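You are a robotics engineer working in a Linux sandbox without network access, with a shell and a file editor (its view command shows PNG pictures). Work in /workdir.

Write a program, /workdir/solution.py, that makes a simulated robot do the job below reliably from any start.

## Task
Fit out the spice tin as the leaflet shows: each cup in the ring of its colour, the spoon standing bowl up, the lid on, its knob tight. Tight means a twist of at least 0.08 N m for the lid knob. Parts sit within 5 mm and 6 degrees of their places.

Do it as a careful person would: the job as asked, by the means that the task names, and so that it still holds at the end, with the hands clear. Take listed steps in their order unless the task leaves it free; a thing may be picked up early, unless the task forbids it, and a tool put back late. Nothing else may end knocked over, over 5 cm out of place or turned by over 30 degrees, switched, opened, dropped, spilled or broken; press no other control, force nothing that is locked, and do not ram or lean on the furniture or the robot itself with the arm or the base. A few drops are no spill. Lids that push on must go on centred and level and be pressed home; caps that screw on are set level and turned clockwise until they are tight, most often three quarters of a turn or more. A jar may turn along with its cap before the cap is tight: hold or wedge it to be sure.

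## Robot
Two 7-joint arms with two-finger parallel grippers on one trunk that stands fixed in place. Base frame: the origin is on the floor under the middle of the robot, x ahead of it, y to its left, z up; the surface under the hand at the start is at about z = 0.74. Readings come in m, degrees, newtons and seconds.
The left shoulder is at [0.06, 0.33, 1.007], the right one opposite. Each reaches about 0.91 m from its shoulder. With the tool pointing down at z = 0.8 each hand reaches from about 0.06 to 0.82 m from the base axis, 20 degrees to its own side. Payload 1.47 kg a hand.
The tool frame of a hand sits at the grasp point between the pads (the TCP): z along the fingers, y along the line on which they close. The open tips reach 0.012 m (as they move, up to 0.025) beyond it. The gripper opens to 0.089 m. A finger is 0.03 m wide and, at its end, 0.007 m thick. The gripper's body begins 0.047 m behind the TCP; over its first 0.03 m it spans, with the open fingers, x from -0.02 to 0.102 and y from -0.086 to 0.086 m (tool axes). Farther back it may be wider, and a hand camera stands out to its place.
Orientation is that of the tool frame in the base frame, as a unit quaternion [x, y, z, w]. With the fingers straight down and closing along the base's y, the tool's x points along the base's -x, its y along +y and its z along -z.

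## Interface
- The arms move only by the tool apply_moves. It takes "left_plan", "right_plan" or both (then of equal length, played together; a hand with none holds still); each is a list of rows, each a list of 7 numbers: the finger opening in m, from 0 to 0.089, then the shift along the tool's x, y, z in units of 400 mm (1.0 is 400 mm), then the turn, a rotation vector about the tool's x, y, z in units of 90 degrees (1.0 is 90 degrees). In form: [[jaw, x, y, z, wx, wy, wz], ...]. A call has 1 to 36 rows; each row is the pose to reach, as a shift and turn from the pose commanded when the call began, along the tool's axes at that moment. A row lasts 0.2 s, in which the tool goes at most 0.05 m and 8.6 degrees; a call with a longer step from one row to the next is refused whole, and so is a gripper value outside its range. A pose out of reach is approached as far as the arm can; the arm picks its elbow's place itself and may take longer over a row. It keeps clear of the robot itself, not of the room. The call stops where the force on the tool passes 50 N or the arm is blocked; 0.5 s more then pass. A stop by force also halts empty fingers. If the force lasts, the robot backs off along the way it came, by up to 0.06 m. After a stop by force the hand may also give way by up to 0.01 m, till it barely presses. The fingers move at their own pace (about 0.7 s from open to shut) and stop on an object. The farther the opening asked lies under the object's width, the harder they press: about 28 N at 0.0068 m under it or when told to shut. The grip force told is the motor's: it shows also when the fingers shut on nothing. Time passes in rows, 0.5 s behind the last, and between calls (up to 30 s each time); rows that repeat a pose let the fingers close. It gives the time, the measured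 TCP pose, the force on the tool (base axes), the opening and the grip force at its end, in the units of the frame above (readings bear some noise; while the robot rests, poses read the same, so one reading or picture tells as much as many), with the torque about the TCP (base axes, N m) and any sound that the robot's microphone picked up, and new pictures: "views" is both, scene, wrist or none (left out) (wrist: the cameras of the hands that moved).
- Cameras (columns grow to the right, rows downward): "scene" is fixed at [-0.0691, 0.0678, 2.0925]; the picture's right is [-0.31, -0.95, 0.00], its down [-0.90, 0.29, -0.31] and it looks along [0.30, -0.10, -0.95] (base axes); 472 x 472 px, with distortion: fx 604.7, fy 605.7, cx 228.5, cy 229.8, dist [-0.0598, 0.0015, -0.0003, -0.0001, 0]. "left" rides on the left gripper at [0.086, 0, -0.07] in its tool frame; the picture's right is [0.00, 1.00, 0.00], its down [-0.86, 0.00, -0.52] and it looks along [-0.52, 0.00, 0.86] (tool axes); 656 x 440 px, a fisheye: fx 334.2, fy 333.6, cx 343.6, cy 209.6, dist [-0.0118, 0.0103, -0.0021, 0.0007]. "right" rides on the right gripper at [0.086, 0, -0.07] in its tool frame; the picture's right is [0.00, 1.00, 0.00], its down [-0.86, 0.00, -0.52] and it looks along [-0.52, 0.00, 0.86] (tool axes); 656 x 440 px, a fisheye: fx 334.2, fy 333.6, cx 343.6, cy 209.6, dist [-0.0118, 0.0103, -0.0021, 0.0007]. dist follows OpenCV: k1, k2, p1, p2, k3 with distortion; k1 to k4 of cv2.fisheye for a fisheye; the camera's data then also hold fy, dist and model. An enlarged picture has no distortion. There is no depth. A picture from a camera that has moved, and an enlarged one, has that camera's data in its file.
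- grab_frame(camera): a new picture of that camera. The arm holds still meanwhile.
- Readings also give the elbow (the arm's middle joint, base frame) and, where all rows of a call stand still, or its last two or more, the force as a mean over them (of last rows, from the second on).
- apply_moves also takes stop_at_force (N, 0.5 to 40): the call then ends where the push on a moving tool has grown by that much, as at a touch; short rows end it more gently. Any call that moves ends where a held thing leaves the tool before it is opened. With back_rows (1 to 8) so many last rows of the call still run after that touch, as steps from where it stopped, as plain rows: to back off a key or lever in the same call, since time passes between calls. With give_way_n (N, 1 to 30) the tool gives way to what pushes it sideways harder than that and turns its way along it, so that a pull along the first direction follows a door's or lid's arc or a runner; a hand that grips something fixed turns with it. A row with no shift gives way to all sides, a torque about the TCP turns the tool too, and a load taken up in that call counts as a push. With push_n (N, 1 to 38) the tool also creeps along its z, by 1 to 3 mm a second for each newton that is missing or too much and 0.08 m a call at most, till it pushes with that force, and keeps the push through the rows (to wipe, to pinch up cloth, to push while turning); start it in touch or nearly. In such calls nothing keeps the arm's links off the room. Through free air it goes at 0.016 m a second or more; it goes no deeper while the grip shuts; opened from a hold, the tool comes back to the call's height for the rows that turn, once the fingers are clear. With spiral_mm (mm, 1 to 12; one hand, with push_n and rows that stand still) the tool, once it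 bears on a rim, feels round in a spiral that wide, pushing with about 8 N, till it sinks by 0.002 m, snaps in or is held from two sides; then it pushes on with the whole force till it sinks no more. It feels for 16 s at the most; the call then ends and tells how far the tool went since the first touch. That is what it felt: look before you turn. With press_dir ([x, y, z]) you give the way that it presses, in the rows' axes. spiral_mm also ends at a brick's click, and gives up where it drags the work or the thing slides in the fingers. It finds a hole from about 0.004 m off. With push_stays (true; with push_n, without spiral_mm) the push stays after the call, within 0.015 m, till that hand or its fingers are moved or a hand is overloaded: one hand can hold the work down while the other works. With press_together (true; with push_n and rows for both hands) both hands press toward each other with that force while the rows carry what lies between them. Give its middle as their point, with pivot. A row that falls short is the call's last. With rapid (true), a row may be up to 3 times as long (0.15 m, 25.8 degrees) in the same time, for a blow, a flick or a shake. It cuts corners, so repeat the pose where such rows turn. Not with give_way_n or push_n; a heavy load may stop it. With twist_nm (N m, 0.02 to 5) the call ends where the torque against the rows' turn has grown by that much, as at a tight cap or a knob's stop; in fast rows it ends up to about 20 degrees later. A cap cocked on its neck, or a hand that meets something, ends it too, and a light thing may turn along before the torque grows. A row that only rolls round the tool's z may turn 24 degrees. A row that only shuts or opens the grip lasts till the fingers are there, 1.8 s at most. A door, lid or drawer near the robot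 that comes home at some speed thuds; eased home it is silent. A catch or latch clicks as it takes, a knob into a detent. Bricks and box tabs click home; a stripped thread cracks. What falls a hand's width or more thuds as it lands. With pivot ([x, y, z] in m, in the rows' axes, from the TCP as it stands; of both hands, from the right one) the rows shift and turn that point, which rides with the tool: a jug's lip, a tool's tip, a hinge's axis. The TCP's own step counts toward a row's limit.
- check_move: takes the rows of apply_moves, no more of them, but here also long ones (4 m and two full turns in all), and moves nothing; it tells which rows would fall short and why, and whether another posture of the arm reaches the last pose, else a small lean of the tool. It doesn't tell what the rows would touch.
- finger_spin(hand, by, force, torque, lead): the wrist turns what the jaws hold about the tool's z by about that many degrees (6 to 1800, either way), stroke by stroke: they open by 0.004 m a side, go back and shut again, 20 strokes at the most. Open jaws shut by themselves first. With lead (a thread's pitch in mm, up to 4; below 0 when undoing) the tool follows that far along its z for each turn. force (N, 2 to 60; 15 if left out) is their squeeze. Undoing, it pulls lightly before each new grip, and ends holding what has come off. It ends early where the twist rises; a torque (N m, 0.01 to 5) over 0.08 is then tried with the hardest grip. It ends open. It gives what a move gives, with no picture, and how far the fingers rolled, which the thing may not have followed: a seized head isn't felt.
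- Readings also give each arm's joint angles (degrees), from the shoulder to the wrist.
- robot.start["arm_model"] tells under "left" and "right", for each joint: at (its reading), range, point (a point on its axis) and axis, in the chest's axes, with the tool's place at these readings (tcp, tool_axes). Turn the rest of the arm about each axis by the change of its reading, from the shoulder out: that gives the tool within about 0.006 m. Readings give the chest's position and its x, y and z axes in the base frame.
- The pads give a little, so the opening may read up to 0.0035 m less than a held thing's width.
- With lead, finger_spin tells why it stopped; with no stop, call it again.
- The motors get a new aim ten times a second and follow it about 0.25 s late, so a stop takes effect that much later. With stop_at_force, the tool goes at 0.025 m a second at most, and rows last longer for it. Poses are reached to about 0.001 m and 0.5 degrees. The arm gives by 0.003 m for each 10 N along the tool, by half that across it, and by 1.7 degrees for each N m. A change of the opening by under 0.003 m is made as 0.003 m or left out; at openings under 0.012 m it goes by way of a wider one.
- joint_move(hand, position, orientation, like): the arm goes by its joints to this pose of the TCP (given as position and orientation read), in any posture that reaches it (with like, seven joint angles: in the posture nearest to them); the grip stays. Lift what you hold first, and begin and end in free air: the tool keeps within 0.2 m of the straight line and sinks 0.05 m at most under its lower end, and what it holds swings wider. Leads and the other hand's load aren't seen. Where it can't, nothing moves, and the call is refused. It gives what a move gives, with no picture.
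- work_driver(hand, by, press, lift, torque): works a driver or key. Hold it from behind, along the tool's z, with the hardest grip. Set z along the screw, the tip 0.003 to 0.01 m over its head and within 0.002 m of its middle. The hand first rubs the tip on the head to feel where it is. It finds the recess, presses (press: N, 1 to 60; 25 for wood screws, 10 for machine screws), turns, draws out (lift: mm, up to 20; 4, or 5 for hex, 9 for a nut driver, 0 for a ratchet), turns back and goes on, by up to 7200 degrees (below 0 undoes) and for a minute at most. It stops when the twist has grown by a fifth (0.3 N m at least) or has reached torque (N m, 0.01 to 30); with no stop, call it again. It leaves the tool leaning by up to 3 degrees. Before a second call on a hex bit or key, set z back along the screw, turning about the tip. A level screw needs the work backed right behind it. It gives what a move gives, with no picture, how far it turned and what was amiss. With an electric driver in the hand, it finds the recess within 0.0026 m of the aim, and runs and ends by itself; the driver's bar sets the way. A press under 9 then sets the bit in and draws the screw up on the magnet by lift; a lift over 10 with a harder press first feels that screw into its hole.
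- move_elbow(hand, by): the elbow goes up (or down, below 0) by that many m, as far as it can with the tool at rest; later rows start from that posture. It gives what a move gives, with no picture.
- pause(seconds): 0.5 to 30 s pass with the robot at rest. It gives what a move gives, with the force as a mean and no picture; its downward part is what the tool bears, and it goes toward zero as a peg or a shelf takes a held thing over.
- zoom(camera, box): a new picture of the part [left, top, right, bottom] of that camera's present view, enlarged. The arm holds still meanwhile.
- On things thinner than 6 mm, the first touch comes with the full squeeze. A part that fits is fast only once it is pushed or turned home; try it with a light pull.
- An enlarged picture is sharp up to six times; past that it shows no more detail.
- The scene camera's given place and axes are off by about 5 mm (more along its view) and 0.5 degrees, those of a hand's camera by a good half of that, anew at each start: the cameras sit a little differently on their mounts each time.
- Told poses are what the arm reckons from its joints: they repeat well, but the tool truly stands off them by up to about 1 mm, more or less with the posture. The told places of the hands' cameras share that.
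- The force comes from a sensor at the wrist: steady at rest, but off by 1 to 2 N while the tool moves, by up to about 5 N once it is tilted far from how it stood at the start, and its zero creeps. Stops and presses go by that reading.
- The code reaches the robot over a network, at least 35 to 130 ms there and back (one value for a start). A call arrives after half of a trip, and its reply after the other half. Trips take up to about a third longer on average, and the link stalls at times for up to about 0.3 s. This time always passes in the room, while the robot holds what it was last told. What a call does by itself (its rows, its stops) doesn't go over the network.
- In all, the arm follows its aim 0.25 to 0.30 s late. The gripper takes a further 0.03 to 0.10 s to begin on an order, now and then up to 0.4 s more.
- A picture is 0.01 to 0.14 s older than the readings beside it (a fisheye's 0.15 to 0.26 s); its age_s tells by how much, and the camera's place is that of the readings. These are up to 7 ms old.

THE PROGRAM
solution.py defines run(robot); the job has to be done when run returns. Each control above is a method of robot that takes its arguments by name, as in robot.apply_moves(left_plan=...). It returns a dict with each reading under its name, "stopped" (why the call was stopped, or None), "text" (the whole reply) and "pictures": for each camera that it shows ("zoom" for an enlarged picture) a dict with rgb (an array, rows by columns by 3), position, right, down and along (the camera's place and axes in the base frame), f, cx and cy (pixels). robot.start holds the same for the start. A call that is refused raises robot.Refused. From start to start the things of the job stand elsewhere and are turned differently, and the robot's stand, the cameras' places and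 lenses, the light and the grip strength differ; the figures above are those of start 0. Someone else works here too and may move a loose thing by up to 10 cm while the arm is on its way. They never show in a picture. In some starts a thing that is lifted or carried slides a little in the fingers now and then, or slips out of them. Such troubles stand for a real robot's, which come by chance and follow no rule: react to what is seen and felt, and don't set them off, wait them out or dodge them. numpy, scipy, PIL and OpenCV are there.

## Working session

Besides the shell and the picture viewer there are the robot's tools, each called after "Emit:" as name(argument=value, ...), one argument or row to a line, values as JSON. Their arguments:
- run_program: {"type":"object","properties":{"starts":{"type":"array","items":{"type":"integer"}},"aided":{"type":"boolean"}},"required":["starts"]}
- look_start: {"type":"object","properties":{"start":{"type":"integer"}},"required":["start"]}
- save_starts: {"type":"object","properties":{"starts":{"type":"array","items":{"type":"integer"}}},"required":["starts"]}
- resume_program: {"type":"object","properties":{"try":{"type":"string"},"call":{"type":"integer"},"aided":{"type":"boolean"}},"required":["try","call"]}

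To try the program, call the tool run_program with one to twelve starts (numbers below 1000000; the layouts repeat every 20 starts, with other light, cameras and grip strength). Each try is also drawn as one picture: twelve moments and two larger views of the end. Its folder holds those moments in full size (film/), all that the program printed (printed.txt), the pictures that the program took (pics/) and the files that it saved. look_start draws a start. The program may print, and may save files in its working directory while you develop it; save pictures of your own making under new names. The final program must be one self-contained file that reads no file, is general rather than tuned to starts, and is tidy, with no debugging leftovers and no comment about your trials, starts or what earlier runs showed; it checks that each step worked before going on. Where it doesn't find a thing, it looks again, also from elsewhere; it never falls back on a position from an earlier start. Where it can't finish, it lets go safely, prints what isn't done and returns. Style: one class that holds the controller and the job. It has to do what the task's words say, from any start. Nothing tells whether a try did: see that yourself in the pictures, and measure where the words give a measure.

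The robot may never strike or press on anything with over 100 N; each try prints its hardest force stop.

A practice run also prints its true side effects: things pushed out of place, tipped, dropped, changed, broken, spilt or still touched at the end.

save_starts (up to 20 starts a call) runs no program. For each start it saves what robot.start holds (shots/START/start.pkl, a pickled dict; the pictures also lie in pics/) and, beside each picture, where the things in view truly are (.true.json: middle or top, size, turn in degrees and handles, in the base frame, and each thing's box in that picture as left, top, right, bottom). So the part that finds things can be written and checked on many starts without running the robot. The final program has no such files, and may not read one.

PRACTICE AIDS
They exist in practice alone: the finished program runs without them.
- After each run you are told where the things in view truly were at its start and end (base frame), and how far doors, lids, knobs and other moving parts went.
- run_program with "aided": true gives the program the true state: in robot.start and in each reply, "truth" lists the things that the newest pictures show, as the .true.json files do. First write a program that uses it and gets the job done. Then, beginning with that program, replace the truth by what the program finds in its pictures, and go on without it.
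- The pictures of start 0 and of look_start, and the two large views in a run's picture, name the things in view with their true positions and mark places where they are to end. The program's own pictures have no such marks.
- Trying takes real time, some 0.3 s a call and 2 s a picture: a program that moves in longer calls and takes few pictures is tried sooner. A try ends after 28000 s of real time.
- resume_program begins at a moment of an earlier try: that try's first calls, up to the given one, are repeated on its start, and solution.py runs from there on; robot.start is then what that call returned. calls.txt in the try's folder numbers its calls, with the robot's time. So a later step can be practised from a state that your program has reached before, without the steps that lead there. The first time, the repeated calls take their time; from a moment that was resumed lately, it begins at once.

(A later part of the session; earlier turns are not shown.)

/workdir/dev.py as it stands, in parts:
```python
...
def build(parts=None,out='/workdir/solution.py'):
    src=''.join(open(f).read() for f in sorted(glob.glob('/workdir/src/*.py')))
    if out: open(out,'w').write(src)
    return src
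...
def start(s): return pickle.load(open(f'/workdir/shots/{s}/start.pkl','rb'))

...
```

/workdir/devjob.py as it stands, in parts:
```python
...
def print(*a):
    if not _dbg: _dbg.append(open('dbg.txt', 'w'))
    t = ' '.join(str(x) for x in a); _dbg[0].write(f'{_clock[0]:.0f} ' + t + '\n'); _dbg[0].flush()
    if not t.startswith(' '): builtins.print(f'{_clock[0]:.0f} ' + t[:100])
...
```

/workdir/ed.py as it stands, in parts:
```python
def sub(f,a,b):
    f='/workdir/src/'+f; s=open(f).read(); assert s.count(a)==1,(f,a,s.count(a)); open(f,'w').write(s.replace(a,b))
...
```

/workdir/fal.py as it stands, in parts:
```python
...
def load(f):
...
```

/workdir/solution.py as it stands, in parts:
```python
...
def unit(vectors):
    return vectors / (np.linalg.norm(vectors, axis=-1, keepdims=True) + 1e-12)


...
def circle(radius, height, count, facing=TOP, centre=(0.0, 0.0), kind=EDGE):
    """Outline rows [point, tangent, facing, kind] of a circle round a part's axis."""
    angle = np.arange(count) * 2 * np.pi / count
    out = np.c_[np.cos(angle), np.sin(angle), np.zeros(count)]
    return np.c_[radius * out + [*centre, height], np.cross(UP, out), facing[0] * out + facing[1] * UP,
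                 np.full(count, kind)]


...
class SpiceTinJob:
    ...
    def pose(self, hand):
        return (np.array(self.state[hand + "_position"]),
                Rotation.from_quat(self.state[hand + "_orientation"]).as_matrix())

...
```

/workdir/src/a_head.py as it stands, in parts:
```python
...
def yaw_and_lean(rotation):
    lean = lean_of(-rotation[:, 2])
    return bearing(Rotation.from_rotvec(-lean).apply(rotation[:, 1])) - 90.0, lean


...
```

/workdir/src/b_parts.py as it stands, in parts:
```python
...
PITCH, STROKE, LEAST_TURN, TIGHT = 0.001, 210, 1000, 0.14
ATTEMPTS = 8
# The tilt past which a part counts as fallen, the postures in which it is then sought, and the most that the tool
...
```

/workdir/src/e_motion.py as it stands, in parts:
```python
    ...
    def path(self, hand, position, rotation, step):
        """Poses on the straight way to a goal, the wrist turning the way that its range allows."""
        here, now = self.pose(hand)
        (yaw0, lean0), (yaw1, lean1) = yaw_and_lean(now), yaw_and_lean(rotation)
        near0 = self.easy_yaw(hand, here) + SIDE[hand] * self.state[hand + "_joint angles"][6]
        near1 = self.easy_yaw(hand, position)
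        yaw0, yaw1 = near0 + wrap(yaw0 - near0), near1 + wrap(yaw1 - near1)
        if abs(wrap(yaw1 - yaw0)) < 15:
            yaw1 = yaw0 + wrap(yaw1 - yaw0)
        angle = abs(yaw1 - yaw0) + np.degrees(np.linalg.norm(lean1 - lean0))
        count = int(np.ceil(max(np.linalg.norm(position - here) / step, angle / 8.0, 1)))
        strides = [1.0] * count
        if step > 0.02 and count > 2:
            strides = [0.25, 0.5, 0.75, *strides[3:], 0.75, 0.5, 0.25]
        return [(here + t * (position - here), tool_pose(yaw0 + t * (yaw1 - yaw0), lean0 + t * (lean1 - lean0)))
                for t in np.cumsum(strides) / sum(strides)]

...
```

```bash
cd /workdir && cat src/g_job.py; cat mk.py hook_stop.py seed.py
```

```text
    # ------------------------------------------------------------------ taking stock

    def survey(self, due):
        """Looks over the whole table with both hands, each time from other places, and takes stock.
        If the part that is due doesn't stand there plainly, it is sought as fallen."""
        places = SURVEY + SURVEY_SHIFTS[self.surveys % len(SURVEY_SHIFTS)]
        self.surveys += 1
        for hand in SIDE:
            here = self.pose(hand)[0]
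            if here[0] > 0.45:
                self.go(hand, [0.45, here[1], max(here[2], PARKING[2])], rest=0)
            self.park(hand)
        views = []
        for hand in SIDE:
            own = []
            for place in places * [1, SIDE[hand], 1]:
                self.travel(hand, place, tool_pose(90 * SIDE[hand]), OPEN, 0.02)
                own.append(self.picture(hand))
            if hand not in self.calibrated and self.calibrate(own) > 0.6:
                self.calibrated.add(hand)
            views += own
        self.things = {name: thing for name, thing in self.things.items() if name in ("tin", "holder", *self.placed)}
        self.find_tin(views)
        self.find_loose_parts(views)
        standing = [thing.position[:2] for thing in self.things.values() if abs(thing.position[2] - BOARD) < 0.004]
        if self.board is None and len(standing) > 5:
            self.board = Delaunay(standing)
        shape = CUP if due in RINGS else KNOB if due == "knob" else None
        if shape and (due not in self.things or self.things[due].score < shape.sure + 0.2):
            self.find_fallen(due, shape, views + self.look_round(self.things["tin"].position))

    def look_round(self, place):
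        """Three views of a place from three sides."""
        hand, views = "left" if place[1] > 0 else "right", []
        for yaw in self.easy_yaw(hand, place) + SIDE[hand] * np.array([-120, 0, 120]):
            self.travel(hand, place + 0.19 * UP, tool_pose(yaw), OPEN, 0.02)
            views.append(self.picture(hand))
        return views

    def find_tin(self, views):
        """Finds the tin and its lid; what has been put into the tin goes with it."""
        before = self.things.get("tin")
        self.find(self.candidates("tin", TIN, views, 3, spare=self.things), views)
        tin = self.need("tin")
        lids = [] if "lid" in self.placed else self.candidates("lid", LID, views, 3)
        if "spoon" in self.placed:
            lids += self.candidates("lid", LID, views, 2, BOARD + LID_SEAT, self.things)
        self.find(lids, views, TIPS)
        lid = self.things.get("lid")
        if lid and lid.position[2] > BOARD + LID_SEAT / 2:
            self.things["tin"] = thing_at("tin", TIN, [*lid.position[:2], BOARD]) if self.lid_is_on() else before
        elif "frame" in self.placed:
            self.things["frame"].position = tin.position + IN_TIN * UP
            self.follow_frame(views)

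    def find_loose_parts(self, views):
        if "frame" not in self.placed:
            self.find_frame(views)
        self.find_cups(views, [colour for colour in RINGS if colour not in self.placed])
        knobs = self.candidates("knob", KNOB, views, 6) + self.candidates("knob", KNOB, views, 2, TABLE)
        if "lid" in self.placed:
            knobs += [thing_at("knob", KNOB, [*self.things["lid"].position[:2], BOARD + height])
                      for height in (KNOB_START, KNOB_SEAT)]
        self.find(knobs, views)
        holders = [self.things["holder"]] if "holder" in self.things else []
        self.find(holders + self.candidates("holder", HOLDER, views, 15), views)
        if "holder" in self.things and "spoon" not in self.placed:
            self.things["spoon"] = thing_at("spoon", SPOON, self.things["holder"].position)

    def need(self, *names):
        for name in names:
            if name not in self.things:
                raise Trouble(f"{name} is not found")
        return self.things[names[0]]

    def confirm(self, thing, view, free=SLIDES, reaches=WIDE):
        """Fits a thing where it is believed to be."""
        return self.proven(self.fit(thing, [view], free, reaches))

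    def follow_frame(self, views):
        """Measures the frame in the tin anew, with the cups that stand in it."""
        cups = [colour for colour in RINGS if colour in self.placed]
        frame = self.things["frame"]
        rims = [circle(0.0242, CUP.height, 32, centre=RINGS[colour][:2], kind=BRIGHT_LINE) for colour in cups]
        filled = part(FRAME.radius, FRAME.height, FRAME.sure, [FRAME.rows, *rims])
        found = self.proven(self.fit(thing_at("frame", filled, frame.position, frame.rotation), views, SLIDES + SPINS))
        frame.position, frame.rotation = found.position, found.rotation
        for colour in cups:
            self.things[colour].position = self.in_frame(RINGS[colour])
        return frame

    def in_frame(self, place):
        return self.things["frame"].position + self.things["frame"].rotation @ place

    def aim_in_frame(self, place, view):
        self.follow_frame([view])
        return self.in_frame(place)

    @staticmethod
    def sits(thing, foot):
        """Whether a thing stands upright at its place."""
        return apart(thing.position, foot) < 0.0045 and abs(thing.position[2] - foot[2]) < 0.005 \
            and tilt_of(thing.rotation) < (6 if thing.part is CUP else 2.5)

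    def lid_is_on(self):
        """Whether the lid lies level at the height that it has when it is pressed home."""
        lid = self.things["lid"]
        return self.sits(lid, [*lid.position[:2], BOARD + LID_SEAT])

    # ------------------------------------------------------------------ the job

    def put_frame(self):
        frame, tin = self.need("frame", "tin"), self.things["tin"]
        if not self.sits(frame, tin.position + IN_TIN * UP) or abs(bearing(frame.rotation[:, 0])) > 4:
            way = self.choose([self.option(hand, frame, frame.rotation @ tool_pose(yaw), yaw=yaw,
                                           cost=self.strain(hand, tin.position, tool_pose(yaw)))
                               for hand in SIDE for yaw in range(0, 360, 60)])
            self.take("frame", way)

            def aim(view):
                self.things["tin"] = self.confirm(self.things["tin"], view)
                return self.things["tin"].position + IN_TIN * UP

            foot = self.bring(tin.position, way.yaw, aim)
            self.release("frame", way.hand)
            self.reach(way.hand, [*foot[:2], BOARD + 0.13], slack=0.006, rest=2)
            frame = self.confirm(thing_at("frame", FRAME, foot), self.picture(way.hand), TIPS + SPINS)
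            if not self.sits(frame, foot) or abs(bearing(frame.rotation[:, 0])) > 4:
                raise Trouble("it doesn't lie flat in the tin")
        self.things["frame"] = thing_at("frame", FRAME, [*frame.position[:2], BOARD + IN_TIN],
                                        turn(UP, bearing(frame.rotation[:, 0])))

    def ways_to_cup(self, colour):
        """The grips on a cup, each with the yaw at which the fingers then fit between the ring's neighbours."""
        cup, ring = self.things[colour], self.in_frame(RINGS[colour])
        outward = ring - self.things["frame"].position
        ends = ([(bearing(outward), 0.006), (bearing(-outward), -0.006)] if RINGS[colour].any()
                else [(yaw, 0.0) for yaw in range(0, 360, 30)])
        for hand in SIDE:
            cost, yaw, aside = min((self.strain(hand, ring, tool_pose(yaw)), yaw, aside) for yaw, aside in ends)
            relay = cost > 8
            cost = min(cost, 8) + 0.3 * self.parked(hand)
            for turned, rotation, askew in self.grips_across(cup):
                yield self.option(hand, cup, rotation, cost + askew + abs(wrap(turned - yaw)) / 400,
                                  0.0 if askew else aside, yaw=yaw, relay=relay or askew > 0)

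    def put_cup(self, colour):
        """Puts a cup into its ring; one that is gripped askew or by the far arm is first stood on a bare place."""
        if self.sits(self.need(colour), self.in_frame(RINGS[colour])):
            return
        for _ in range(3):
            way = self.choose(self.ways_to_cup(colour))
            hand = way.hand
            self.take(colour, way)
            if not way.relay and tilt_of(self.held.origin.rotation) > 3:
                self.reach(hand, self.pose(hand)[0], slack=0.01)
                self.look_in_hand(self.picture(hand))
            if not way.relay and tilt_of(-self.held.rotation) < 6:
                break
            self.set_down(self.free_spot(colour))
        else:
            raise Trouble("it doesn't sit straight in the fingers")
        ring = self.bring(self.in_frame(RINGS[colour]), way.yaw, partial(self.aim_in_frame, RINGS[colour]))
        self.release(colour, hand)
        self.reach(hand, [*self.pose(hand)[0][:2], BOARD + 0.13], jaw=GRIPS[colour].opening, slack=0.006, rest=2)
        self.things[colour] = self.confirm(thing_at(colour, CUP, ring), self.picture(hand))
        if not self.sits(self.things[colour], ring):
            raise Trouble("it doesn't stand in its ring")

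    def look_down(self, hand, hole, yaw):
        """An enlarged view of a hole and what stands in it, from almost straight above."""
        rotation = tool_pose(yaw)
        self.travel(hand, [*(hole - 0.06 * rotation[:, 0])[:2], BOARD + 0.12], rotation, OPEN, 0.004)
        return self.picture(hand, hole + 0.025 * UP, 0.035)

    def spoon_in(self, hole, view):
        """The spoon as it stands or leans in a hole, or None."""
        leans = [LEVEL] + [turn(heading(direction), 7) for direction in range(0, 360, 60)]
        upright, *leaning = [self.fit(spoon_at(hole, lean), [view], LEANS + SPINS, (8, 5, 3, 2, 2)) for lean in leans]
        found = best_of(leaning) if best_of(leaning).score > upright.score + 0.05 else upright
        return found if found.score > SPOON.sure and tilt_of(found.rotation) < 17 else None

    def take_spoon(self, way, hole, spoon):
        """Pinches the bowl by its faces, which sets it straight across them; a lean along them is allowed for."""
        lean = -np.degrees(np.arcsin(spoon.rotation[1, 2]))
        spoon = self.things["spoon"] = spoon_at(hole, turn([1, 0, 0], lean if abs(lean) > 3.5 else 0.0))
        self.take("spoon", self.option(way.hand, spoon, way.rotation, aside=way.aside), blind=True)

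    def put_spoon(self):
        """Moves the spoon from its holder into the frame's socket, or sets it in anew if it leans there."""
        holder, socket = self.need("holder"), self.in_frame(SOCKET)
        inward = self.things["frame"].position - socket
        way = self.choose([self.option(hand, self.things["spoon"], tool_pose(yaw),
                                       self.strain(hand, socket, tool_pose(yaw)),
                                       -0.008 * np.sign(tool_pose(yaw)[:, 0] @ inward), yaw=yaw)
                           for hand in SIDE for yaw in (-90, 90)])
        hand = way.hand
        view = self.look_down(hand, socket, way.yaw)
        frame = self.follow_frame([self.picture(hand)])
        found = self.fit(thing_at("socket", SOCKET_TOP, self.in_frame(SOCKET)), [view], SLIDES, ENLARGED)
        place = (found.position - frame.position) @ frame.rotation if found.score > SOCKET_TOP.sure else SOCKET
        in_socket = self.spoon_in(self.in_frame(place), view)
        view = self.look_down(hand, holder.position, way.yaw)
        holder = self.things["holder"] = self.confirm(holder, view, reaches=ENLARGED)
        in_holder = self.spoon_in(holder.position, view)
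        if in_holder:
            self.take_spoon(way, holder.position, in_holder)
        elif not in_socket:
            raise Trouble("spoon is not found")
        elif tilt_of(in_socket.rotation) > 4.5:
            self.take_spoon(way, self.in_frame(place) + 0.005 * UP, in_socket)
        if self.held:
            socket = self.bring(socket, way.yaw, partial(self.aim_in_frame, place))
            self.release("spoon", hand)
            in_socket = self.spoon_in(socket, self.look_down(hand, socket, way.yaw))
            if not in_socket or tilt_of(in_socket.rotation) > 4.5:
                raise Trouble("it doesn't stand upright in its socket")
        self.things["spoon"] = in_socket

    def ways_round(self, thing, goal):
        """The grips on a round thing that is to go to a place, each with the best yaw there."""
        lean = lean_of(thing.rotation[:, 2]) * (tilt_of(thing.rotation) > 3)
        for hand in SIDE:
            cost, yaw = min((self.strain(hand, goal, tool_pose(yaw)), yaw) for yaw in range(0, 360, 15))
            for turned in range(0, 360, 15):
                yield self.option(hand, thing, tool_pose(turned, lean), cost + abs(wrap(turned - yaw)) / 400, yaw=yaw)

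    def put_lid(self):
        """Puts the lid on, carrying it by its stud, and presses it home."""
        lid, tin = self.need("lid"), self.things["tin"]
        if self.lid_is_on():
            return
        way = self.choose(self.ways_round(lid, tin.position))
        hand, rotation = way.hand, tool_pose(way.yaw)
        if apart(lid.position, tin.position) > TIN.radius:
            self.travel(hand, tin.position + 0.02 * rotation[:, 0] + 0.14 * UP, rotation, OPEN, 0.01)
            view = self.picture(hand)
            tin = self.things["tin"] = self.confirm(tin, view)
            self.follow_frame([view])
        frame = self.things["frame"]
        place = (tin.position + LID_SEAT * UP - frame.position) @ frame.rotation
        self.take("lid", way)
        seat = self.bring(tin.position, way.yaw, partial(self.aim_in_frame, place))
        self.roll(hand, 0, 6, push_n=15)
        self.release("lid", hand)
        self.reach(hand, seat + 0.02 * rotation[:, 0] + 0.11 * UP, jaw=OPEN, slack=0.01, rest=2)
        self.things["lid"] = self.confirm(thing_at("lid", LID, seat), self.picture(hand), TIPS)
        if not self.lid_is_on():
            raise Trouble("it doesn't sit home on the tin")

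    def put_knob(self):
        """Sets the knob on the lid's stud, unless it is there already, and screws it tight."""
        knob = self.need("knob")
        self.things["lid"] = thing_at("lid", LID, [*self.things["lid"].position[:2], BOARD + LID_SEAT])
        stud = self.things["lid"].position + (KNOB_START - LID_SEAT) * UP
        if tilt_of(knob.rotation) > 10:
            self.take("knob", self.choose(self.option(hand, knob, rotation, askew) for hand in SIDE
                                          for _, rotation, askew in self.grips_across(knob)))
            self.set_down(self.free_spot("knob"))
            knob = self.things["knob"]
        way = self.choose(self.ways_round(knob, stud))
        hand, yaw = way.hand, self.easy_yaw(way.hand, stud) + STROKE / 2

        def aim(view):
            self.things["lid"] = self.confirm(self.things["lid"], view)
            return np.r_[self.things["lid"].position[:2], stud[2]]

        if apart(knob.position, stud) < 0.005:
            self.travel(hand, [*stud[:2], BOARD + 0.15], tool_pose(yaw), GRIPS["knob"].opening)
            stud = np.r_[aim(self.picture(hand))[:2], BOARD + KNOB_SEAT + 0.002]
            self.go(hand, self.grip_place(thing_at("knob", KNOB, stud), tool_pose(yaw)), step=0.005, stop_at_force=4)
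            self.pinch("knob", hand)
        else:
            self.take("knob", way)
            stud, self.screwed = self.bring(stud, yaw, aim), 0.0
        self.held = None
        self.screw_on(hand, yaw)
        self.release("knob", hand)
        self.reach(hand, [*stud[:2], BOARD + 0.15], jaw=OPEN, slack=0.01, rest=2)
        seat = np.r_[stud[:2], BOARD + KNOB_SEAT]
        self.things["knob"] = self.confirm(thing_at("knob", KNOB, seat), self.picture(hand), RISES)

    def screw_on(self, hand, yaw):
        """Turns the knob down its stud, pushing so that the lid can't turn along, then tightens it."""
        start = self.pose(hand)[0] + self.screwed / 360 * PITCH * UP

        def rolled():
            return (yaw - yaw_and_lean(self.pose(hand)[1])[0] + 30) % 360 - 30

        for _ in range(14):
            self.roll(hand, 0, 3, push_n=10)
            free = self.roll(hand, STROKE, STROKE // 10, push_n=10, twist_nm=0.06)
            self.screwed += rolled()
            self.fingers(hand, 0.045)
            self.roll(hand, -rolled(), int(abs(rolled()) / 20) + 1)
            self.reach(hand, start - self.screwed / 360 * PITCH * UP, tool_pose(yaw))
            rest = self.state[hand + "_moment"][2]
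            self.pinch("knob", hand)
            if not free and self.screwed > LEAST_TURN and self.tighten(hand, rest):
                return
        raise Trouble("it doesn't get tight")

    def tighten(self, hand, rest):
        """Turns on in small steps till the wrist's twist, less its reading at rest, shows the knob tight."""
        self.roll(hand, 0, 4, push_n=14)
        for _ in range(20):
            self.roll(hand, 3, 2, 2, push_n=14)
            twist = self.state[hand + "_moment"][2] - rest
            if twist > TIGHT:
                break
        return twist > 0.8 * TIGHT

    def attempt(self, name, step):
        """Does a step; when it goes wrong, frees the hands, takes stock and begins it anew."""
        for count in range(ATTEMPTS):
            try:
                if count or not self.surveys:
                    self.let_go()
                    self.survey(name)
                step()
                return True
            except (Trouble, self.robot.Refused) as trouble:
                print(f"Step '{name}': {trouble}.")
        return False

    def put_down_here(self):
        if self.holding():
            hand = self.held.hand
            self.go(hand, [*self.pose(hand)[0][:2], TABLE], step=0.005, stop_at_force=5)
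            self.release(self.held.name, hand)

    def withdraw(self):
        """Lets go of whatever is held and takes both hands clear of the table."""
        for step in (self.let_go, self.put_down_here, partial(self.park, "left"), partial(self.park, "right")):
            try:
                step()
            except (Trouble, self.robot.Refused) as trouble:
                print(f"While withdrawing: {trouble}.")

    def run(self):
        steps = {"frame": self.put_frame, **{colour: partial(self.put_cup, colour) for colour in RINGS},
                 "spoon": self.put_spoon, "lid": self.put_lid, "knob": self.put_knob}
        for name, step in steps.items():
            if name not in self.placed:
                if not self.attempt(name, step):
                    break
                self.placed.append(name)
        self.withdraw()
        missing = [name for name in steps if name not in self.placed]
        print("Not done: " + ", ".join(missing) if missing else "The spice tin is fitted out.")


def run(robot):
    SpiceTinJob(robot).run()
"""dev build: logging proxy, prints go to dbg.txt, only troubles are printed. mk.py [n placed, for resume] [x,y] ; env HOOK=file adds test hooks"""
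import sys,os
from dev import build
n=int(sys.argv[1]) if len(sys.argv)>1 else 0
src=build(out=None)+open('/workdir/logger.py').read()+open('/workdir/devjob.py').read()+(open(os.environ['HOOK']).read() if os.environ.get('HOOK') else '')+'''
def run(robot):
    log = _Log(robot)
    if robot.start.get('clock', 1) > 0:
        log.start = dict(log.pause(seconds=0.5), pictures={h: log.grab_frame(camera=h)['pictures'][h] for h in SIDE})
    job = Dev(log)
    if robot.start.get('clock', 1) > 0:
        exec(%r)
    job.run()
''' % (open('/workdir/seed.py').read().replace('@N',str(n)).replace('@TIN',sys.argv[2] if len(sys.argv)>2 else '0,0'))
open('/workdir/solution.py','w').write(src)

class Dev(Dev):
    def attempt(s, name, step):
        return not getattr(s, 'did', 0) and not setattr(s, 'did', 1) and super().attempt(name, step)
    def find_fallen(s, name, shape, views):
        super().find_fallen(name, shape, views); t = s.things.get(name); print('fallen', t and _show(t), t and round(bearing(t.rotation[:, 2])))
tin = np.array([@TIN, BOARD])
job.placed = ["frame", *RINGS, "spoon", "lid"][:@N]
job.things["tin"] = thing_at("tin", TIN, tin)
for name in job.placed:
    job.things[name] = (thing_at(name, FRAME, tin + IN_TIN * UP) if name == "frame" else thing_at(name, LID, tin + LID_SEAT * UP) if name == "lid"
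                        else thing_at(name, SPOON, tin + IN_TIN * UP + SOCKET) if name == "spoon" else thing_at(name, CUP, tin + IN_TIN * UP + RINGS[name]))
job.board = Delaunay(tin[:2] + [[0, .24], [0, -.245], [-.162, -.264], [-.162, .264]])
```

```bash
cd /workdir && cat devjob.py logger.py; cat t34.py; cat fal.py; ls runs | tail -40
```

```text
import builtins
_dbg = []
_clock = [0]
def print(*a):
    if not _dbg: _dbg.append(open('dbg.txt', 'w'))
    t = ' '.join(str(x) for x in a); _dbg[0].write(f'{_clock[0]:.0f} ' + t + '\n'); _dbg[0].flush()
    if not t.startswith(' '): builtins.print(f'{_clock[0]:.0f} ' + t[:100])
def _show(t): return f"{t.name} {t.position.round(4)} tilt {tilt_of(t.rotation):.1f} s {getattr(t,'score',-1):.2f}/{getattr(t,'seen',-1):.2f}"
class Dev(SpiceTinJob):
    def call(s, c, **k):
        r = super().call(c, **k); _clock[0] = s.state['clock']
        if c == 'move_elbow': print('elbow moved')
        return r
    def proven(s, f):
        print('   fit', _show(f)); return SpiceTinJob.proven(f)
    def survey(s, due):
        try: super().survey(due)
        finally: print('   survey', '; '.join(_show(t) for t in s.things.values()))
    def lower(s, foot, yaw):
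        r = super().lower(foot, yaw); print('   lower', s.held.name, round(r, 4), s.state[s.held.hand + '_ft_force'])
        if r > GRIPS[s.held.name].play: print('early touch', s.held.name, round(r, 4))
        return r
    def look_in_hand(s, v):
        a = s.held.offset; super().look_in_hand(v); print('   hand', ((s.held.offset - a) * 1000).round(1), _show(s.things[s.held.name]))
    def tighten(s, hand, rest):
        r = super().tighten(hand, rest); print('   tight', round(s.screwed), round(s.state[hand + '_moment'][2] - rest, 3)); return r
    def choose(s, o):
        w = super().choose(o); print('   way', w.hand, round(w.cost, 1), round(yaw_and_lean(w.rotation)[0]), getattr(w, 'relay', '')); return w
    def set_down(s, foot):
        print('set down', s.held.name, foot.round(3)); super().set_down(foot)
    def spoon_in(s, hole, v):
        t = super().spoon_in(hole, v); print('   spoon_in', hole.round(4), t and (_show(t), np.degrees(t.rotation[:2, 2]).round(1))); return t


class _Log:
    def __init__(s, robot):
        import pickle
        s._r = robot; s.start = robot.start; s.Refused = robot.Refused; s._f = open('log.pkl', 'wb'); s._n = 0
        s._put('start', {}, robot.start)
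    def _put(s, name, kw, o):
        import pickle
        if isinstance(o, dict) and o.get('pictures'):
            o = dict(o); o['pictures'] = {k: dict(p, rgb=cv2.imencode('.png', p['rgb'])[1]) for k, p in o['pictures'].items()}
        pickle.dump((name, kw, o), s._f); s._f.flush()
    def __getattr__(s, name):
        def f(**kw):
            try: o = getattr(s._r, name)(**kw)
            except s.Refused as e:
                s._put(name, kw, 'REFUSED ' + str(e)); raise
            s._put(name, kw, o); s._n += 1
            return o
        return f
from fal import *
G={'024_240_3':(82,-5),'025_301':(95,132),'025_302':(63,-15),'025_306':(33,-59),'025_300':(90,121),'025_307':(179,0)}
for f,(tilt,d) in G.items():
    j,vs,name,t=load(f); c=np.array(t['centre']); R=turn(heading(d+90),tilt); j.things[name]=thing_at(name,CUP,c-.022*R[:,2],R)
    W=sorted(j.ways_to_cup(name),key=lambda w:w.cost); print(f,len(W))
    for w in W[:7]: print('    ',w.hand,round(w.cost,1),'crowd',round(j.crowding(name,w.position,w.rotation),1),'yaw',round(yaw_and_lean(w.rotation)[0]),'lean',round(tilt_of(-w.rotation)),round(bearing(-w.rotation[:,2])),w.position.round(3).tolist())
from dev import *
exec(build(out=None))
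import builtins
KEY=dict(yellow='turmeric', orange='masala', white='salt', red='chilli', brown='clove', black='pepper', green='cardamom',knob='knob',spoon='spoon')
ST=start(0)
def load(f):
    name,mount,vs,T,_=pickle.load(open('fallen/'+f+'.pkl','rb'))
    j=SpiceTinJob(Fake(ST)); j.mount=mount; vs=[revive(j,v) for v in vs]
    tt=lambda k: next((t for n,t in T.items() if k in n),None)
    order=['frame',*RINGS,'spoon','lid','knob']; j.placed=order[:order.index(name)]
    tin=np.array(T['spice tin']['centre']); j.things['tin']=thing_at('tin',TIN,[*tin[:2],BOARD])
    j.things['frame']=thing_at('frame',FRAME,[*tin[:2],BOARD+IN_TIN])
    for c in j.placed:
        if c in RINGS: j.things[c]=thing_at(c,CUP,j.in_frame(RINGS[c]))
    if 'spoon' in j.placed: j.things['spoon']=thing_at('spoon',SPOON,j.in_frame(SOCKET))
    if 'lid' in j.placed: j.things['lid']=thing_at('lid',LID,[*tin[:2],BOARD+LID_SEAT])
    return j,vs,name,tt(KEY[name])
FILES=sorted(f.split('/')[-1][:-4] for f in glob.glob('fallen/*.pkl'))
def show(t):
    a=t.rotation[:,2]; return f"{(t.position+a*t.part.height/2).round(3).tolist()} tilt {np.degrees(np.arccos(np.clip(a[2],-1,1))):.0f} dir {bearing(a):.0f} s {t.score:.2f}/{t.seen:.1f}"
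019_start221
019_start222
019_start223
020_start224
020_start225
020_start226
020_start227
020_start228
020_start229
020_start230
020_start231
020_start232
020_start233
020_start234
020_start235
021_start231
022_start231
023_start231
024_start224
024_start236
024_start237
024_start238
024_start239
024_start240
024_start241
024_start242
024_start243
024_start244
024_start245
024_start246
025_start300
025_start301
025_start302
025_start303
025_start305
025_start306
025_start307
025_start308
026_start240
027_start240
```

```bash
cd /workdir && cat hook_stop.py && grep -n ATTEMPTS src/*.py && HOOK=hook_stop.py python3 mk.py 1 0.456,-0.06 && sed -i 's/^ATTEMPTS = 8/ATTEMPTS = 3/' solution.py && python3 t34.py
```

```text
class Dev(Dev):
    def attempt(s, name, step):
        return not getattr(s, 'did', 0) and not setattr(s, 'did', 1) and super().attempt(name, step)
    def find_fallen(s, name, shape, views):
        super().find_fallen(name, shape, views); t = s.things.get(name); print('fallen', t and _show(t), t and round(bearing(t.rotation[:, 2])))
src/b_parts.py:88:ATTEMPTS = 8
src/g_job.py:316:        for count in range(ATTEMPTS):
024_240_3 28
     left 26.6 crowd 17.6 yaw -188 lean 24 17 [0.417, -0.027, 0.799]
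     left 26.8 crowd 18.4 yaw -189 lean 33 9 [0.418, -0.027, 0.798]
     right 27.0 crowd 17.6 yaw -188 lean 24 17 [0.417, -0.027, 0.799]
     right 27.2 crowd 18.4 yaw -189 lean 33 9 [0.418, -0.027, 0.798]
     left 27.4 crowd 17.7 yaw -187 lean 15 33 [0.415, -0.026, 0.8]
     right 27.8 crowd 17.7 yaw -187 lean 15 33 [0.415, -0.026, 0.8]
     left 28.1 crowd 17.7 yaw -187 lean 10 73 [0.413, -0.026, 0.801]
025_301 24
     right 17.9 crowd 6.5 yaw -50 lean 28 157 [0.493, -0.12, 0.798]
     right 30.0 crowd 17.8 yaw -49 lean 19 171 [0.495, -0.122, 0.798]
     right 37.1 crowd 24.3 yaw -47 lean 13 -160 [0.496, -0.124, 0.799]
     right 37.1 crowd 25.6 yaw -48 lean 25 125 [0.496, -0.118, 0.798]
     right 37.8 crowd 25.6 yaw -48 lean 15 121 [0.497, -0.12, 0.799]
     right 38.4 crowd 24.9 yaw -46 lean 13 -114 [0.498, -0.126, 0.799]
     right 39.2 crowd 25.1 yaw -45 lean 19 -85 [0.5, -0.128, 0.798]
025_302 38
     right 22.6 crowd 13.4 yaw -187 lean 18 -55 [0.566, -0.223, 0.8]
     right 24.2 crowd 15.5 yaw -185 lean 26 -38 [0.568, -0.223, 0.798]
     right 31.8 crowd 22.3 yaw -188 lean 14 -89 [0.564, -0.223, 0.8]
     right 36.5 crowd 26.6 yaw -189 lean 15 -129 [0.562, -0.223, 0.8]
     right 36.6 crowd 26.6 yaw -195 lean 7 165 [0.563, -0.219, 0.801]
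     right 36.6 crowd 27.0 yaw -195 lean 3 -15 [0.565, -0.22, 0.801]
     right 36.9 crowd 28.8 yaw -195 lean 33 -15 [0.57, -0.221, 0.797]
025_306 96
     right 2.5 crowd 2.3 yaw -90 lean 33 -59 [0.414, -0.062, 0.806]
     left 2.7 crowd 2.3 yaw 45 lean 33 -59 [0.419, -0.052, 0.81]
     left 2.8 crowd 2.3 yaw 30 lean 33 -59 [0.42, -0.053, 0.809]
     right 3.0 crowd 2.8 yaw -105 lean 33 -59 [0.413, -0.062, 0.807]
     left 3.6 crowd 2.8 yaw -105 lean 33 -59 [0.413, -0.062, 0.807]
     left 3.7 crowd 3.6 yaw -210 lean 33 -59 [0.41, -0.054, 0.812]
     right 3.7 crowd 3.6 yaw -210 lean 33 -59 [0.41, -0.054, 0.812]
025_300 28
     right 13.2 crowd 1.8 yaw -59 lean 1 -149 [0.35, -0.123, 0.789]
     right 15.5 crowd 4.7 yaw -59 lean 10 127 [0.349, -0.121, 0.789]
     right 16.8 crowd 4.7 yaw -59 lean 10 -65 [0.352, -0.125, 0.789]
     right 25.0 crowd 14.8 yaw -59 lean 20 124 [0.348, -0.119, 0.788]
     right 27.6 crowd 14.8 yaw -59 lean 20 -62 [0.353, -0.128, 0.788]
     right 32.3 crowd 21.5 yaw -58 lean 17 67 [0.352, -0.119, 0.788]
     right 32.9 crowd 21.5 yaw -59 lean 14 31 [0.353, -0.121, 0.788]
025_307 48
     right 15.9 crowd 0.0 yaw -255 lean 30 -77 [0.458, -0.218, 0.78]
     right 16.0 crowd 0.0 yaw -270 lean 30 -92 [0.456, -0.218, 0.78]
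     right 16.4 crowd 0.2 yaw -45 lean 31 136 [0.451, -0.206, 0.78]
     right 16.5 crowd 0.0 yaw 75 lean 30 -107 [0.454, -0.218, 0.78]
     right 16.8 crowd 1.0 yaw -240 lean 30 -62 [0.46, -0.217, 0.78]
     right 16.9 crowd 0.0 yaw -30 lean 31 151 [0.449, -0.207, 0.78]
     right 17.1 crowd 1.5 yaw -135 lean 29 46 [0.461, -0.206, 0.78]
```

Emit:
resume_program(
  try="025_start300",
  call=58,
  aided=true,
)

```text
start 300: the program ran to its end; ended at 365 s after 116 calls; force stops 0; side effects: none; picture: runs/028_start300/film.png
truly, at the start (base frame, m): cup frame middle [0.456, 0.18, 0.757], turned -90.0 degrees; turmeric cup middle [0.253, -0.25, 0.771], turned 150.0 degrees; chilli cup middle [0.301, 0.078, 0.771], turned -93.0 degrees; cardamom cup middle [0.285, -0.39, 0.771], turned 126.0 degrees; salt cup middle [0.261, 0.246, 0.771], turned 64.0 degrees; peppercorn cup middle [0.277, -0.045, 0.771], turned -178.0 degrees; masala cup middle [0.282, 0.16, 0.771], turned 97.0 degrees; clove cup middle [0.276, -0.154, 0.771], turned 75.0 degrees; spice spoon middle [0.361, -0.185, 0.777], turned -90.0 degrees; spice tin lid middle [0.449, -0.317, 0.763], turned -176.0 degrees; lid knob middle [0.361, 0.068, 0.763], turned -90.0 degrees; spice tin middle [0.456, -0.06, 0.78], turned -90.0 degrees; spice board middle [0.406, -0.06, 0.751], turned -90.0 degrees; spice tin leaflet middle [0.73, -0.104, 0.873], turned -99.0 degrees; yellow napkin middle [0.576, 0.465, 0.756], its own corners [[0.616, 0.5, 0.741], [0.66, 0.397, 0.75], [0.582, 0.336, 0.741], [0.443, 0.573, 0.741]], 34% lying open
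truly, at the end (base frame, m): cup frame middle [0.456, -0.061, 0.76], turned -90.0 degrees; turmeric cup middle [0.354, -0.129, 0.774], turned -150.0 degrees; chilli cup middle [0.301, 0.078, 0.771], turned -93.0 degrees; cardamom cup middle [0.285, -0.39, 0.771], turned 126.0 degrees; salt cup middle [0.261, 0.246, 0.771], turned 64.0 degrees; peppercorn cup middle [0.277, -0.045, 0.771], turned -178.0 degrees; masala cup middle [0.282, 0.16, 0.771], turned 97.0 degrees; clove cup middle [0.276, -0.154, 0.771], turned 75.0 degrees; spice spoon middle [0.363, -0.187, 0.777], turned -86.0 degrees; spice tin lid middle [0.449, -0.317, 0.763], turned -176.0 degrees; lid knob middle [0.361, 0.068, 0.763], turned -90.0 degrees; yellow napkin middle [0.576, 0.465, 0.756], its own corners [[0.616, 0.5, 0.741], [0.66, 0.397, 0.75], [0.582, 0.336, 0.741], [0.443, 0.573, 0.741]], 34% lying open
176 fallen yellow [ 0.3645 -0.1482  0.7736] tilt 88.5 s 0.43/2.41 120
176 Step 'yellow': no arm gets to it.
259 fallen yellow [ 0.3649 -0.1477  0.7745] tilt 88.7 s 0.51/1.65 120
259 Step 'yellow': no arm gets to it.
341 fallen yellow [ 0.3644 -0.1481  0.7735] tilt 88.3 s 0.52/2.49 120
341 Step 'yellow': no arm gets to it.
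365 Not done: yellow, orange, white, red, brown, black, green, spoon, lid, knob
```

```bash
cd /workdir && cat > t35.py <<'E'
import pickle,sys
f=open(sys.argv[1]+'/log.pkl','rb'); n=0
while 1:
    try: name,kw,o=pickle.load(f)
    except EOFError: break
    if name=='check_move':
        print(list(kw), len(list(kw.values())[0]), o['text'][:400] if isinstance(o,dict) else o); n+=1
        if n>int(sys.argv[2]): break
E
python3 t35.py runs/028_start300 8; cat runs/028_start300/dbg.txt | cut -c1-400 | head
```

```text
['right_plan'] 11 right hand would fall short: row 9, 10, 11 (row 9: the arm would meet the robot's body; short by 0.003 m and 56.0 degrees; another posture of the arm reaches the last pose)
['right_plan'] 12 right hand would fall short: row 9, 10, 11, 12 (row 9: the arm would meet the robot's body; short by 0.003 m and 65.0 degrees; another posture of the arm reaches the last pose)
['right_plan'] 12 right hand would fall short: row 9, 10, 11, 12 (row 9: joint 7 at its end (1 is at the shoulder); short by 0.003 m and 55.0 degrees; another posture of the arm reaches the last pose)
['right_plan'] 12 right hand would fall short: row 9, 10, 11, 12 (row 9: the arm would meet the robot's body; short by 0.004 m and 79.0 degrees; another posture of the arm reaches the last pose)
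['right_plan'] 12 right hand would fall short: row 9, 10, 11, 12 (row 9: joint 7 at its end (1 is at the shoulder); short by 0.003 m and 57.0 degrees; another posture of the arm reaches the last pose)
['right_plan'] 13 right hand would fall short: row 10, 11, 12, 13 (row 10: joint 7 at its end (1 is at the shoulder); short by 0.001 m and 35.0 degrees; another posture of the arm reaches the last pose)
['right_plan'] 13 right hand would fall short: row 10, 11, 12, 13 (row 10: the arm would meet the robot's body; short by 0.004 m and 80.0 degrees; another posture of the arm reaches the last pose)
['right_plan'] 12 right hand would fall short: row 9, 10, 11, 12 (row 9: the arm would meet the robot's body; short by 0.003 m and 65.0 degrees; another posture of the arm reaches the last pose)
['right_plan'] 11 right hand would fall short: row 9, 10, 11 (row 9: the arm would meet the robot's body; short by 0.003 m and 55.0 degrees; another posture of the arm reaches the last pose)
149    fit frame [ 0.4559 -0.0609  0.752 ] tilt 0.0 s 0.66/4.39
176 fallen yellow [ 0.3645 -0.1482  0.7736] tilt 88.5 s 0.43/2.41 120
176    survey tin [ 0.4563 -0.0598  0.749 ] tilt 0.0 s 0.69/4.38; frame [ 0.4559 -0.0609  0.752 ] tilt 0.0 s -1.00/-1.00; lid [ 0.4492 -0.3171  0.7489] tilt 0.2 s 0.90/4.86; red [0.3009 0.0781 0.7497] tilt 0.7 s 0.84/1.97; black [ 0.2764 -0.0456  0.7486] tilt 1.0 s 0.82/2.23; brown [ 0.2745 -0.1541  0.7491] tilt 2.0 s 0.79/1.87; orange [0.2815 0.1601 0.7496] tilt 0.9 s 0.79/1.95; green [ 0.2849 -0
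176 Step 'yellow': no arm gets to it.
232    fit frame [ 0.4559 -0.0611  0.752 ] tilt 0.0 s 0.66/3.11
259 fallen yellow [ 0.3649 -0.1477  0.7745] tilt 88.7 s 0.51/1.65 120
259    survey tin [ 0.4563 -0.0599  0.749 ] tilt 0.0 s 0.65/3.08; frame [ 0.4559 -0.0611  0.752 ] tilt 0.0 s -1.00/-1.00; holder [ 0.361  -0.1851  0.749 ] tilt 0.0 s 0.45/2.68; lid [ 0.449  -0.3171  0.7485] tilt 0.3 s 0.87/4.45; orange [0.2824 0.1603 0.7501] tilt 0.9 s 0.83/1.49; brown [ 0.2759 -0.1544  0.7498] tilt 1.1 s 0.80/1.48; black [ 0.2764 -0.0455  0.7488] tilt 0.8 s 0.79/1.59; green [ 0.2
259 Step 'yellow': no arm gets to it.
314    fit frame [ 0.4562 -0.0608  0.752 ] tilt 0.0 s 0.70/4.52
341 fallen yellow [ 0.3644 -0.1481  0.7735] tilt 88.3 s 0.52/2.49 120
```

```bash
cd /workdir && cat > t35.py <<'E'
import pickle,sys
import numpy as np
from dev import *
exec(build(out=None))
f=open(sys.argv[1]+'/log.pkl','rb'); n=0
while 1:
    try: name,kw,o=pickle.load(f)
    except EOFError: break
    if isinstance(o,dict) and 'clock' in o and float(sys.argv[2])<=o['clock']<=float(sys.argv[3]) and name not in('grab_frame','zoom') and 'left_position' in o:
        h='left' if 'left_plan' in kw or kw.get('hand')=='left' else 'right'
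        R=Rotation.from_quat(o[h+'_orientation']).as_matrix(); y,l=yaw_and_lean(R)
        print(round(o['clock'],1),name,h,np.round(o[h+'_position'],3),round(y),np.degrees(l[:2]).round(),o[h+'_joint angles'],o.get('stopped'),o[h+'_finger_gap'])
    if name=='check_move' and len(sys.argv)>4:
        print('   check',list(kw),o['text'][:200] if isinstance(o,dict) else o)
E
python3 t35.py runs/028_start300 120 178; python3 -c "
import pickle
s=pickle.load(open('shots/0/start.pkl','rb'))
for j in s['arm_model']['right']['joints'] if 'joints' in s['arm_model']['right'] else [s['arm_model']['right']]: print(j)
" | cut -c1-300
```

```text
121.4 apply_moves left [0.46 0.3  1.04] -270 [-0.  0.] [37.1, -17.4, -28.7, 120.3, -8.1, 75.3, -78.3] None 0.089
124.5 apply_moves left [0.46 0.04 1.04] -270 [ 0. -0.] [47.3, 2.8, -11.7, 101.8, 0.4, 75.4, -54.4] None 0.089
127.0 apply_moves left [ 0.33 -0.06  1.04] 90 [0. 0.] [56.1, -0.8, -0.7, 105.8, -0.1, 75.4, -35.0] None 0.089
129.7 apply_moves left [0.33 0.13 1.04] -270 [-0. -0.] [52.8, -29.0, -12.9, 131.4, -6.4, 76.9, -47.1] None 0.089
132.3 apply_moves left [0.33 0.3  1.04] -270 [-0. -0.] [43.0, -47.2, -25.0, 139.3, -18.1, 85.2, -63.0] None 0.089
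134.9 apply_moves left [0.3  0.52 1.04] -242 [ 0. -0.] [25.4, -52.4, -41.9, 133.1, -32.2, 90.8, -65.4] None 0.089
137.9 apply_moves right [ 0.46 -0.3   1.04] -90 [-0. -0.] [29.9, -16.4, -22.2, 120.4, -6.5, 74.9, -80.0] None 0.089
140.9 apply_moves right [ 0.46 -0.04  1.04] -90 [ 0. -0.] [40.8, 2.7, -5.1, 101.7, 0.2, 75.4, -54.0] None 0.089
143.4 apply_moves right [0.33 0.06 1.04] -90 [ 0. -0.] [49.7, -1.2, 5.6, 106.4, 0.0, 74.6, -34.8] None 0.089
146.2 apply_moves right [ 0.33 -0.13  1.04] -90 [-0. -0.] [45.9, -28.1, -7.4, 130.9, -3.8, 77.2, -50.0] None 0.089
148.7 apply_moves right [ 0.33 -0.3   1.04] -90 [0. 0.] [35.8, -45.0, -20.5, 139.5, -14.2, 84.1, -67.3] None 0.089
166.2 apply_moves right [ 0.46 -0.06  0.94] -26 [0. 0.] [60.1, 4.3, -26.4, 117.2, 2.4, 59.2, -121.7] None 0.089
171.1 apply_moves right [ 0.46 -0.06  0.94] -146 [-0.  0.] [60.0, 3.9, -26.3, 117.6, 2.0, 59.0, -1.5] None 0.089
176.1 apply_moves right [ 0.46 -0.06  0.94] -266 [-0. -0.] [60.2, 3.8, -26.3, 117.8, 1.5, 58.7, 118.8] None 0.089
{'at': [43.61, -13.29, -4.94, 113.9, -1.15, 79.27, -140.94], 'range': [[-175.0, 175.0], [-116.0, 118.0], [-175.0, 175.0], [-3.0, 181.0], [-175.0, 175.0], [-95.0, 178.0], [-175.0, 175.0]], 'point': [[0.06, -0.33, 0.0], [0.06, -0.33, 0.0], [0.0112, -0.3765, 0.2851], [0.0512, -0.3446, 0.2972], [0.3248,
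```

```bash
cd /workdir && cat ed.py && python3 - <<'E'
from ed import *
sub('src/e_motion.py','''        here, now = self.pose(hand)
        return [[self.jaw[hand], *((position - here) @ now / 0.4).tolist(),
                 *(Rotation.from_matrix(now.T @ rotation).as_rotvec(degrees=True) / 90).tolist()]
                for position, rotation in poses]
''','''        """Poses as the rows of a plan, whose turn may grow past half a circle."""
        here, now = self.pose(hand)
        rows, turned = [], np.zeros(3)
        for position, rotation in poses:
            short = Rotation.from_matrix(now.T @ rotation).as_rotvec(degrees=True)
            turned = short - 360 * unit(short) * (unit(short) @ (short - turned) > 180)
            rows.append([self.jaw[hand], *((position - here) @ now / 0.4).tolist(), *(turned / 90).tolist()])
        return rows
''')
E
HOOK=hook_stop.py python3 mk.py 1 0.456,-0.06 && sed -i 's/^ATTEMPTS = 8/ATTEMPTS = 3/' solution.py
```

```text
def sub(f,a,b):
    f='/workdir/src/'+f; s=open(f).read(); assert s.count(a)==1,(f,a,s.count(a)); open(f,'w').write(s.replace(a,b))
def func(f,name,new):
    """replace a method"""
    import re
    f='/workdir/src/'+f; s=open(f).read()
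    m=re.search(r'^    def '+name+r'\(.*?(?=^    def |^    @|^    # ---|^\S|\Z)',s,re.S|re.M); assert m,name
    tail=m.group(0)[len(m.group(0).rstrip('\n')):]
    open(f,'w').write(s[:m.start()]+(new.strip('\n')+tail if new.strip() else '')+s[m.end():])Traceback (most recent call last):
  File "<stdin>", line 2, in <module>
  File "/workdir/ed.py", line 2, in sub
    f='/workdir/src/'+f; s=open(f).read(); assert s.count(a)==1,(f,a,s.count(a)); open(f,'w').write(s.replace(a,b))
                           ~~~~^^^
FileNotFoundError: [Errno 2] No such file or directory: '/workdir/src/src/e_motion.py'
```

```bash
cd /workdir && python3 - <<'E'
from ed import *
sub('e_motion.py','''        here, now = self.pose(hand)
        return [[self.jaw[hand], *((position - here) @ now / 0.4).tolist(),
                 *(Rotation.from_matrix(now.T @ rotation).as_rotvec(degrees=True) / 90).tolist()]
                for position, rotation in poses]
''','''        """Poses as the rows of a plan, whose turn may grow past half a circle."""
        here, now = self.pose(hand)
        rows, turned = [], np.zeros(3)
        for position, rotation in poses:
            short = Rotation.from_matrix(now.T @ rotation).as_rotvec(degrees=True)
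            turned = short - 360 * unit(short) * (unit(short) @ (short - turned) > 180)
            rows.append([self.jaw[hand], *((position - here) @ now / 0.4).tolist(), *(turned / 90).tolist()])
        return rows
''')
E
HOOK=hook_stop.py python3 mk.py 1 0.456,-0.06 && sed -i 's/^ATTEMPTS = 8/ATTEMPTS = 3/' solution.py
```

```text
(no output)
```

Emit:
resume_program(
  try="025_start300",
  call=58,
  aided=true,
)

```text
start 300: the program ran to its end; ended at 381 s after 198 calls; force stops 0; side effects: dabba tin is still touched; dabba frame is still touched; picture: runs/029_start300/film.png
truly, at the start (base frame, m): cup frame middle [0.456, 0.18, 0.757], turned -90.0 degrees; turmeric cup middle [0.253, -0.25, 0.771], turned 150.0 degrees; chilli cup middle [0.301, 0.078, 0.771], turned -93.0 degrees; cardamom cup middle [0.285, -0.39, 0.771], turned 126.0 degrees; salt cup middle [0.261, 0.246, 0.771], turned 64.0 degrees; peppercorn cup middle [0.277, -0.045, 0.771], turned -178.0 degrees; masala cup middle [0.282, 0.16, 0.771], turned 97.0 degrees; clove cup middle [0.276, -0.154, 0.771], turned 75.0 degrees; spice spoon middle [0.361, -0.185, 0.777], turned -90.0 degrees; spice tin lid middle [0.449, -0.317, 0.763], turned -176.0 degrees; lid knob middle [0.361, 0.068, 0.763], turned -90.0 degrees; spice tin middle [0.456, -0.06, 0.78], turned -90.0 degrees; spice board middle [0.406, -0.06, 0.751], turned -90.0 degrees; spice tin leaflet middle [0.73, -0.104, 0.873], turned -99.0 degrees; yellow napkin middle [0.576, 0.465, 0.756], its own corners [[0.616, 0.5, 0.741], [0.66, 0.397, 0.75], [0.582, 0.336, 0.741], [0.443, 0.573, 0.741]], 34% lying open
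truly, at the end (base frame, m): cup frame middle [0.394, -0.579, 0.986], turned -147.0 degrees; turmeric cup middle [0.442, 0.105, 0.771], turned 153.0 degrees; chilli cup middle [0.301, 0.078, 0.771], turned -93.0 degrees; cardamom cup middle [0.285, -0.39, 0.771], turned 126.0 degrees; salt cup middle [0.261, 0.246, 0.771], turned 64.0 degrees; peppercorn cup middle [0.277, -0.045, 0.771], turned -178.0 degrees; masala cup middle [0.282, 0.16, 0.771], turned 97.0 degrees; clove cup middle [0.276, -0.154, 0.771], turned 75.0 degrees; spice spoon middle [0.363, -0.187, 0.777], turned -86.0 degrees; spice tin lid middle [0.449, -0.317, 0.763], turned -176.0 degrees; lid knob middle [0.361, 0.068, 0.763], turned -90.0 degrees; spice tin middle [0.4, -0.576, 1.004], turned -147.0 degrees; yellow napkin middle [0.576, 0.465, 0.756], its own corners [[0.616, 0.5, 0.741], [0.66, 0.397, 0.75], [0.582, 0.336, 0.741], [0.443, 0.573, 0.741]], 34% lying open
175 fallen yellow [ 0.3649 -0.1479  0.7738] tilt 88.3 s 0.43/2.45 120
213 set down yellow [0.44  0.11  0.749]
223 early touch yellow 0.07
229 early touch yellow 0.0723
236 early touch yellow 0.0693
242 early touch yellow 0.0705
248 early touch yellow 0.0722
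255 early touch yellow 0.0718
256 Step 'yellow': it doesn't go down into its place.
256 set down yellow [0.44  0.11  0.749]
263 early touch yellow 0.0727
269 early touch yellow 0.0727
275 early touch yellow 0.0719
281 early touch yellow 0.0721
287 early touch yellow 0.0717
294 early touch yellow 0.0726
295 Step 'yellow': it doesn't go down into its place.
295 set down yellow [0.44  0.11  0.749]
300 early touch yellow 0.0728
306 early touch yellow 0.0704
312 early touch yellow 0.0711
319 early touch yellow 0.0709
325 early touch yellow 0.0704
331 early touch yellow 0.0699
332 Step 'yellow': it doesn't go down into its place.
332 set down yellow [0.44  0.11  0.749]
337 early touch yellow 0.0679
344 early touch yellow 0.0654
350 early touch yellow 0.0655
357 early touch yellow 0.0626
363 early touch yellow 0.0629
370 early touch yellow 0.0604
371 While withdrawing: it doesn't go down into its place.
381 Not done: yellow, orange, white, red, brown, black, green, spoon, lid, knob
```

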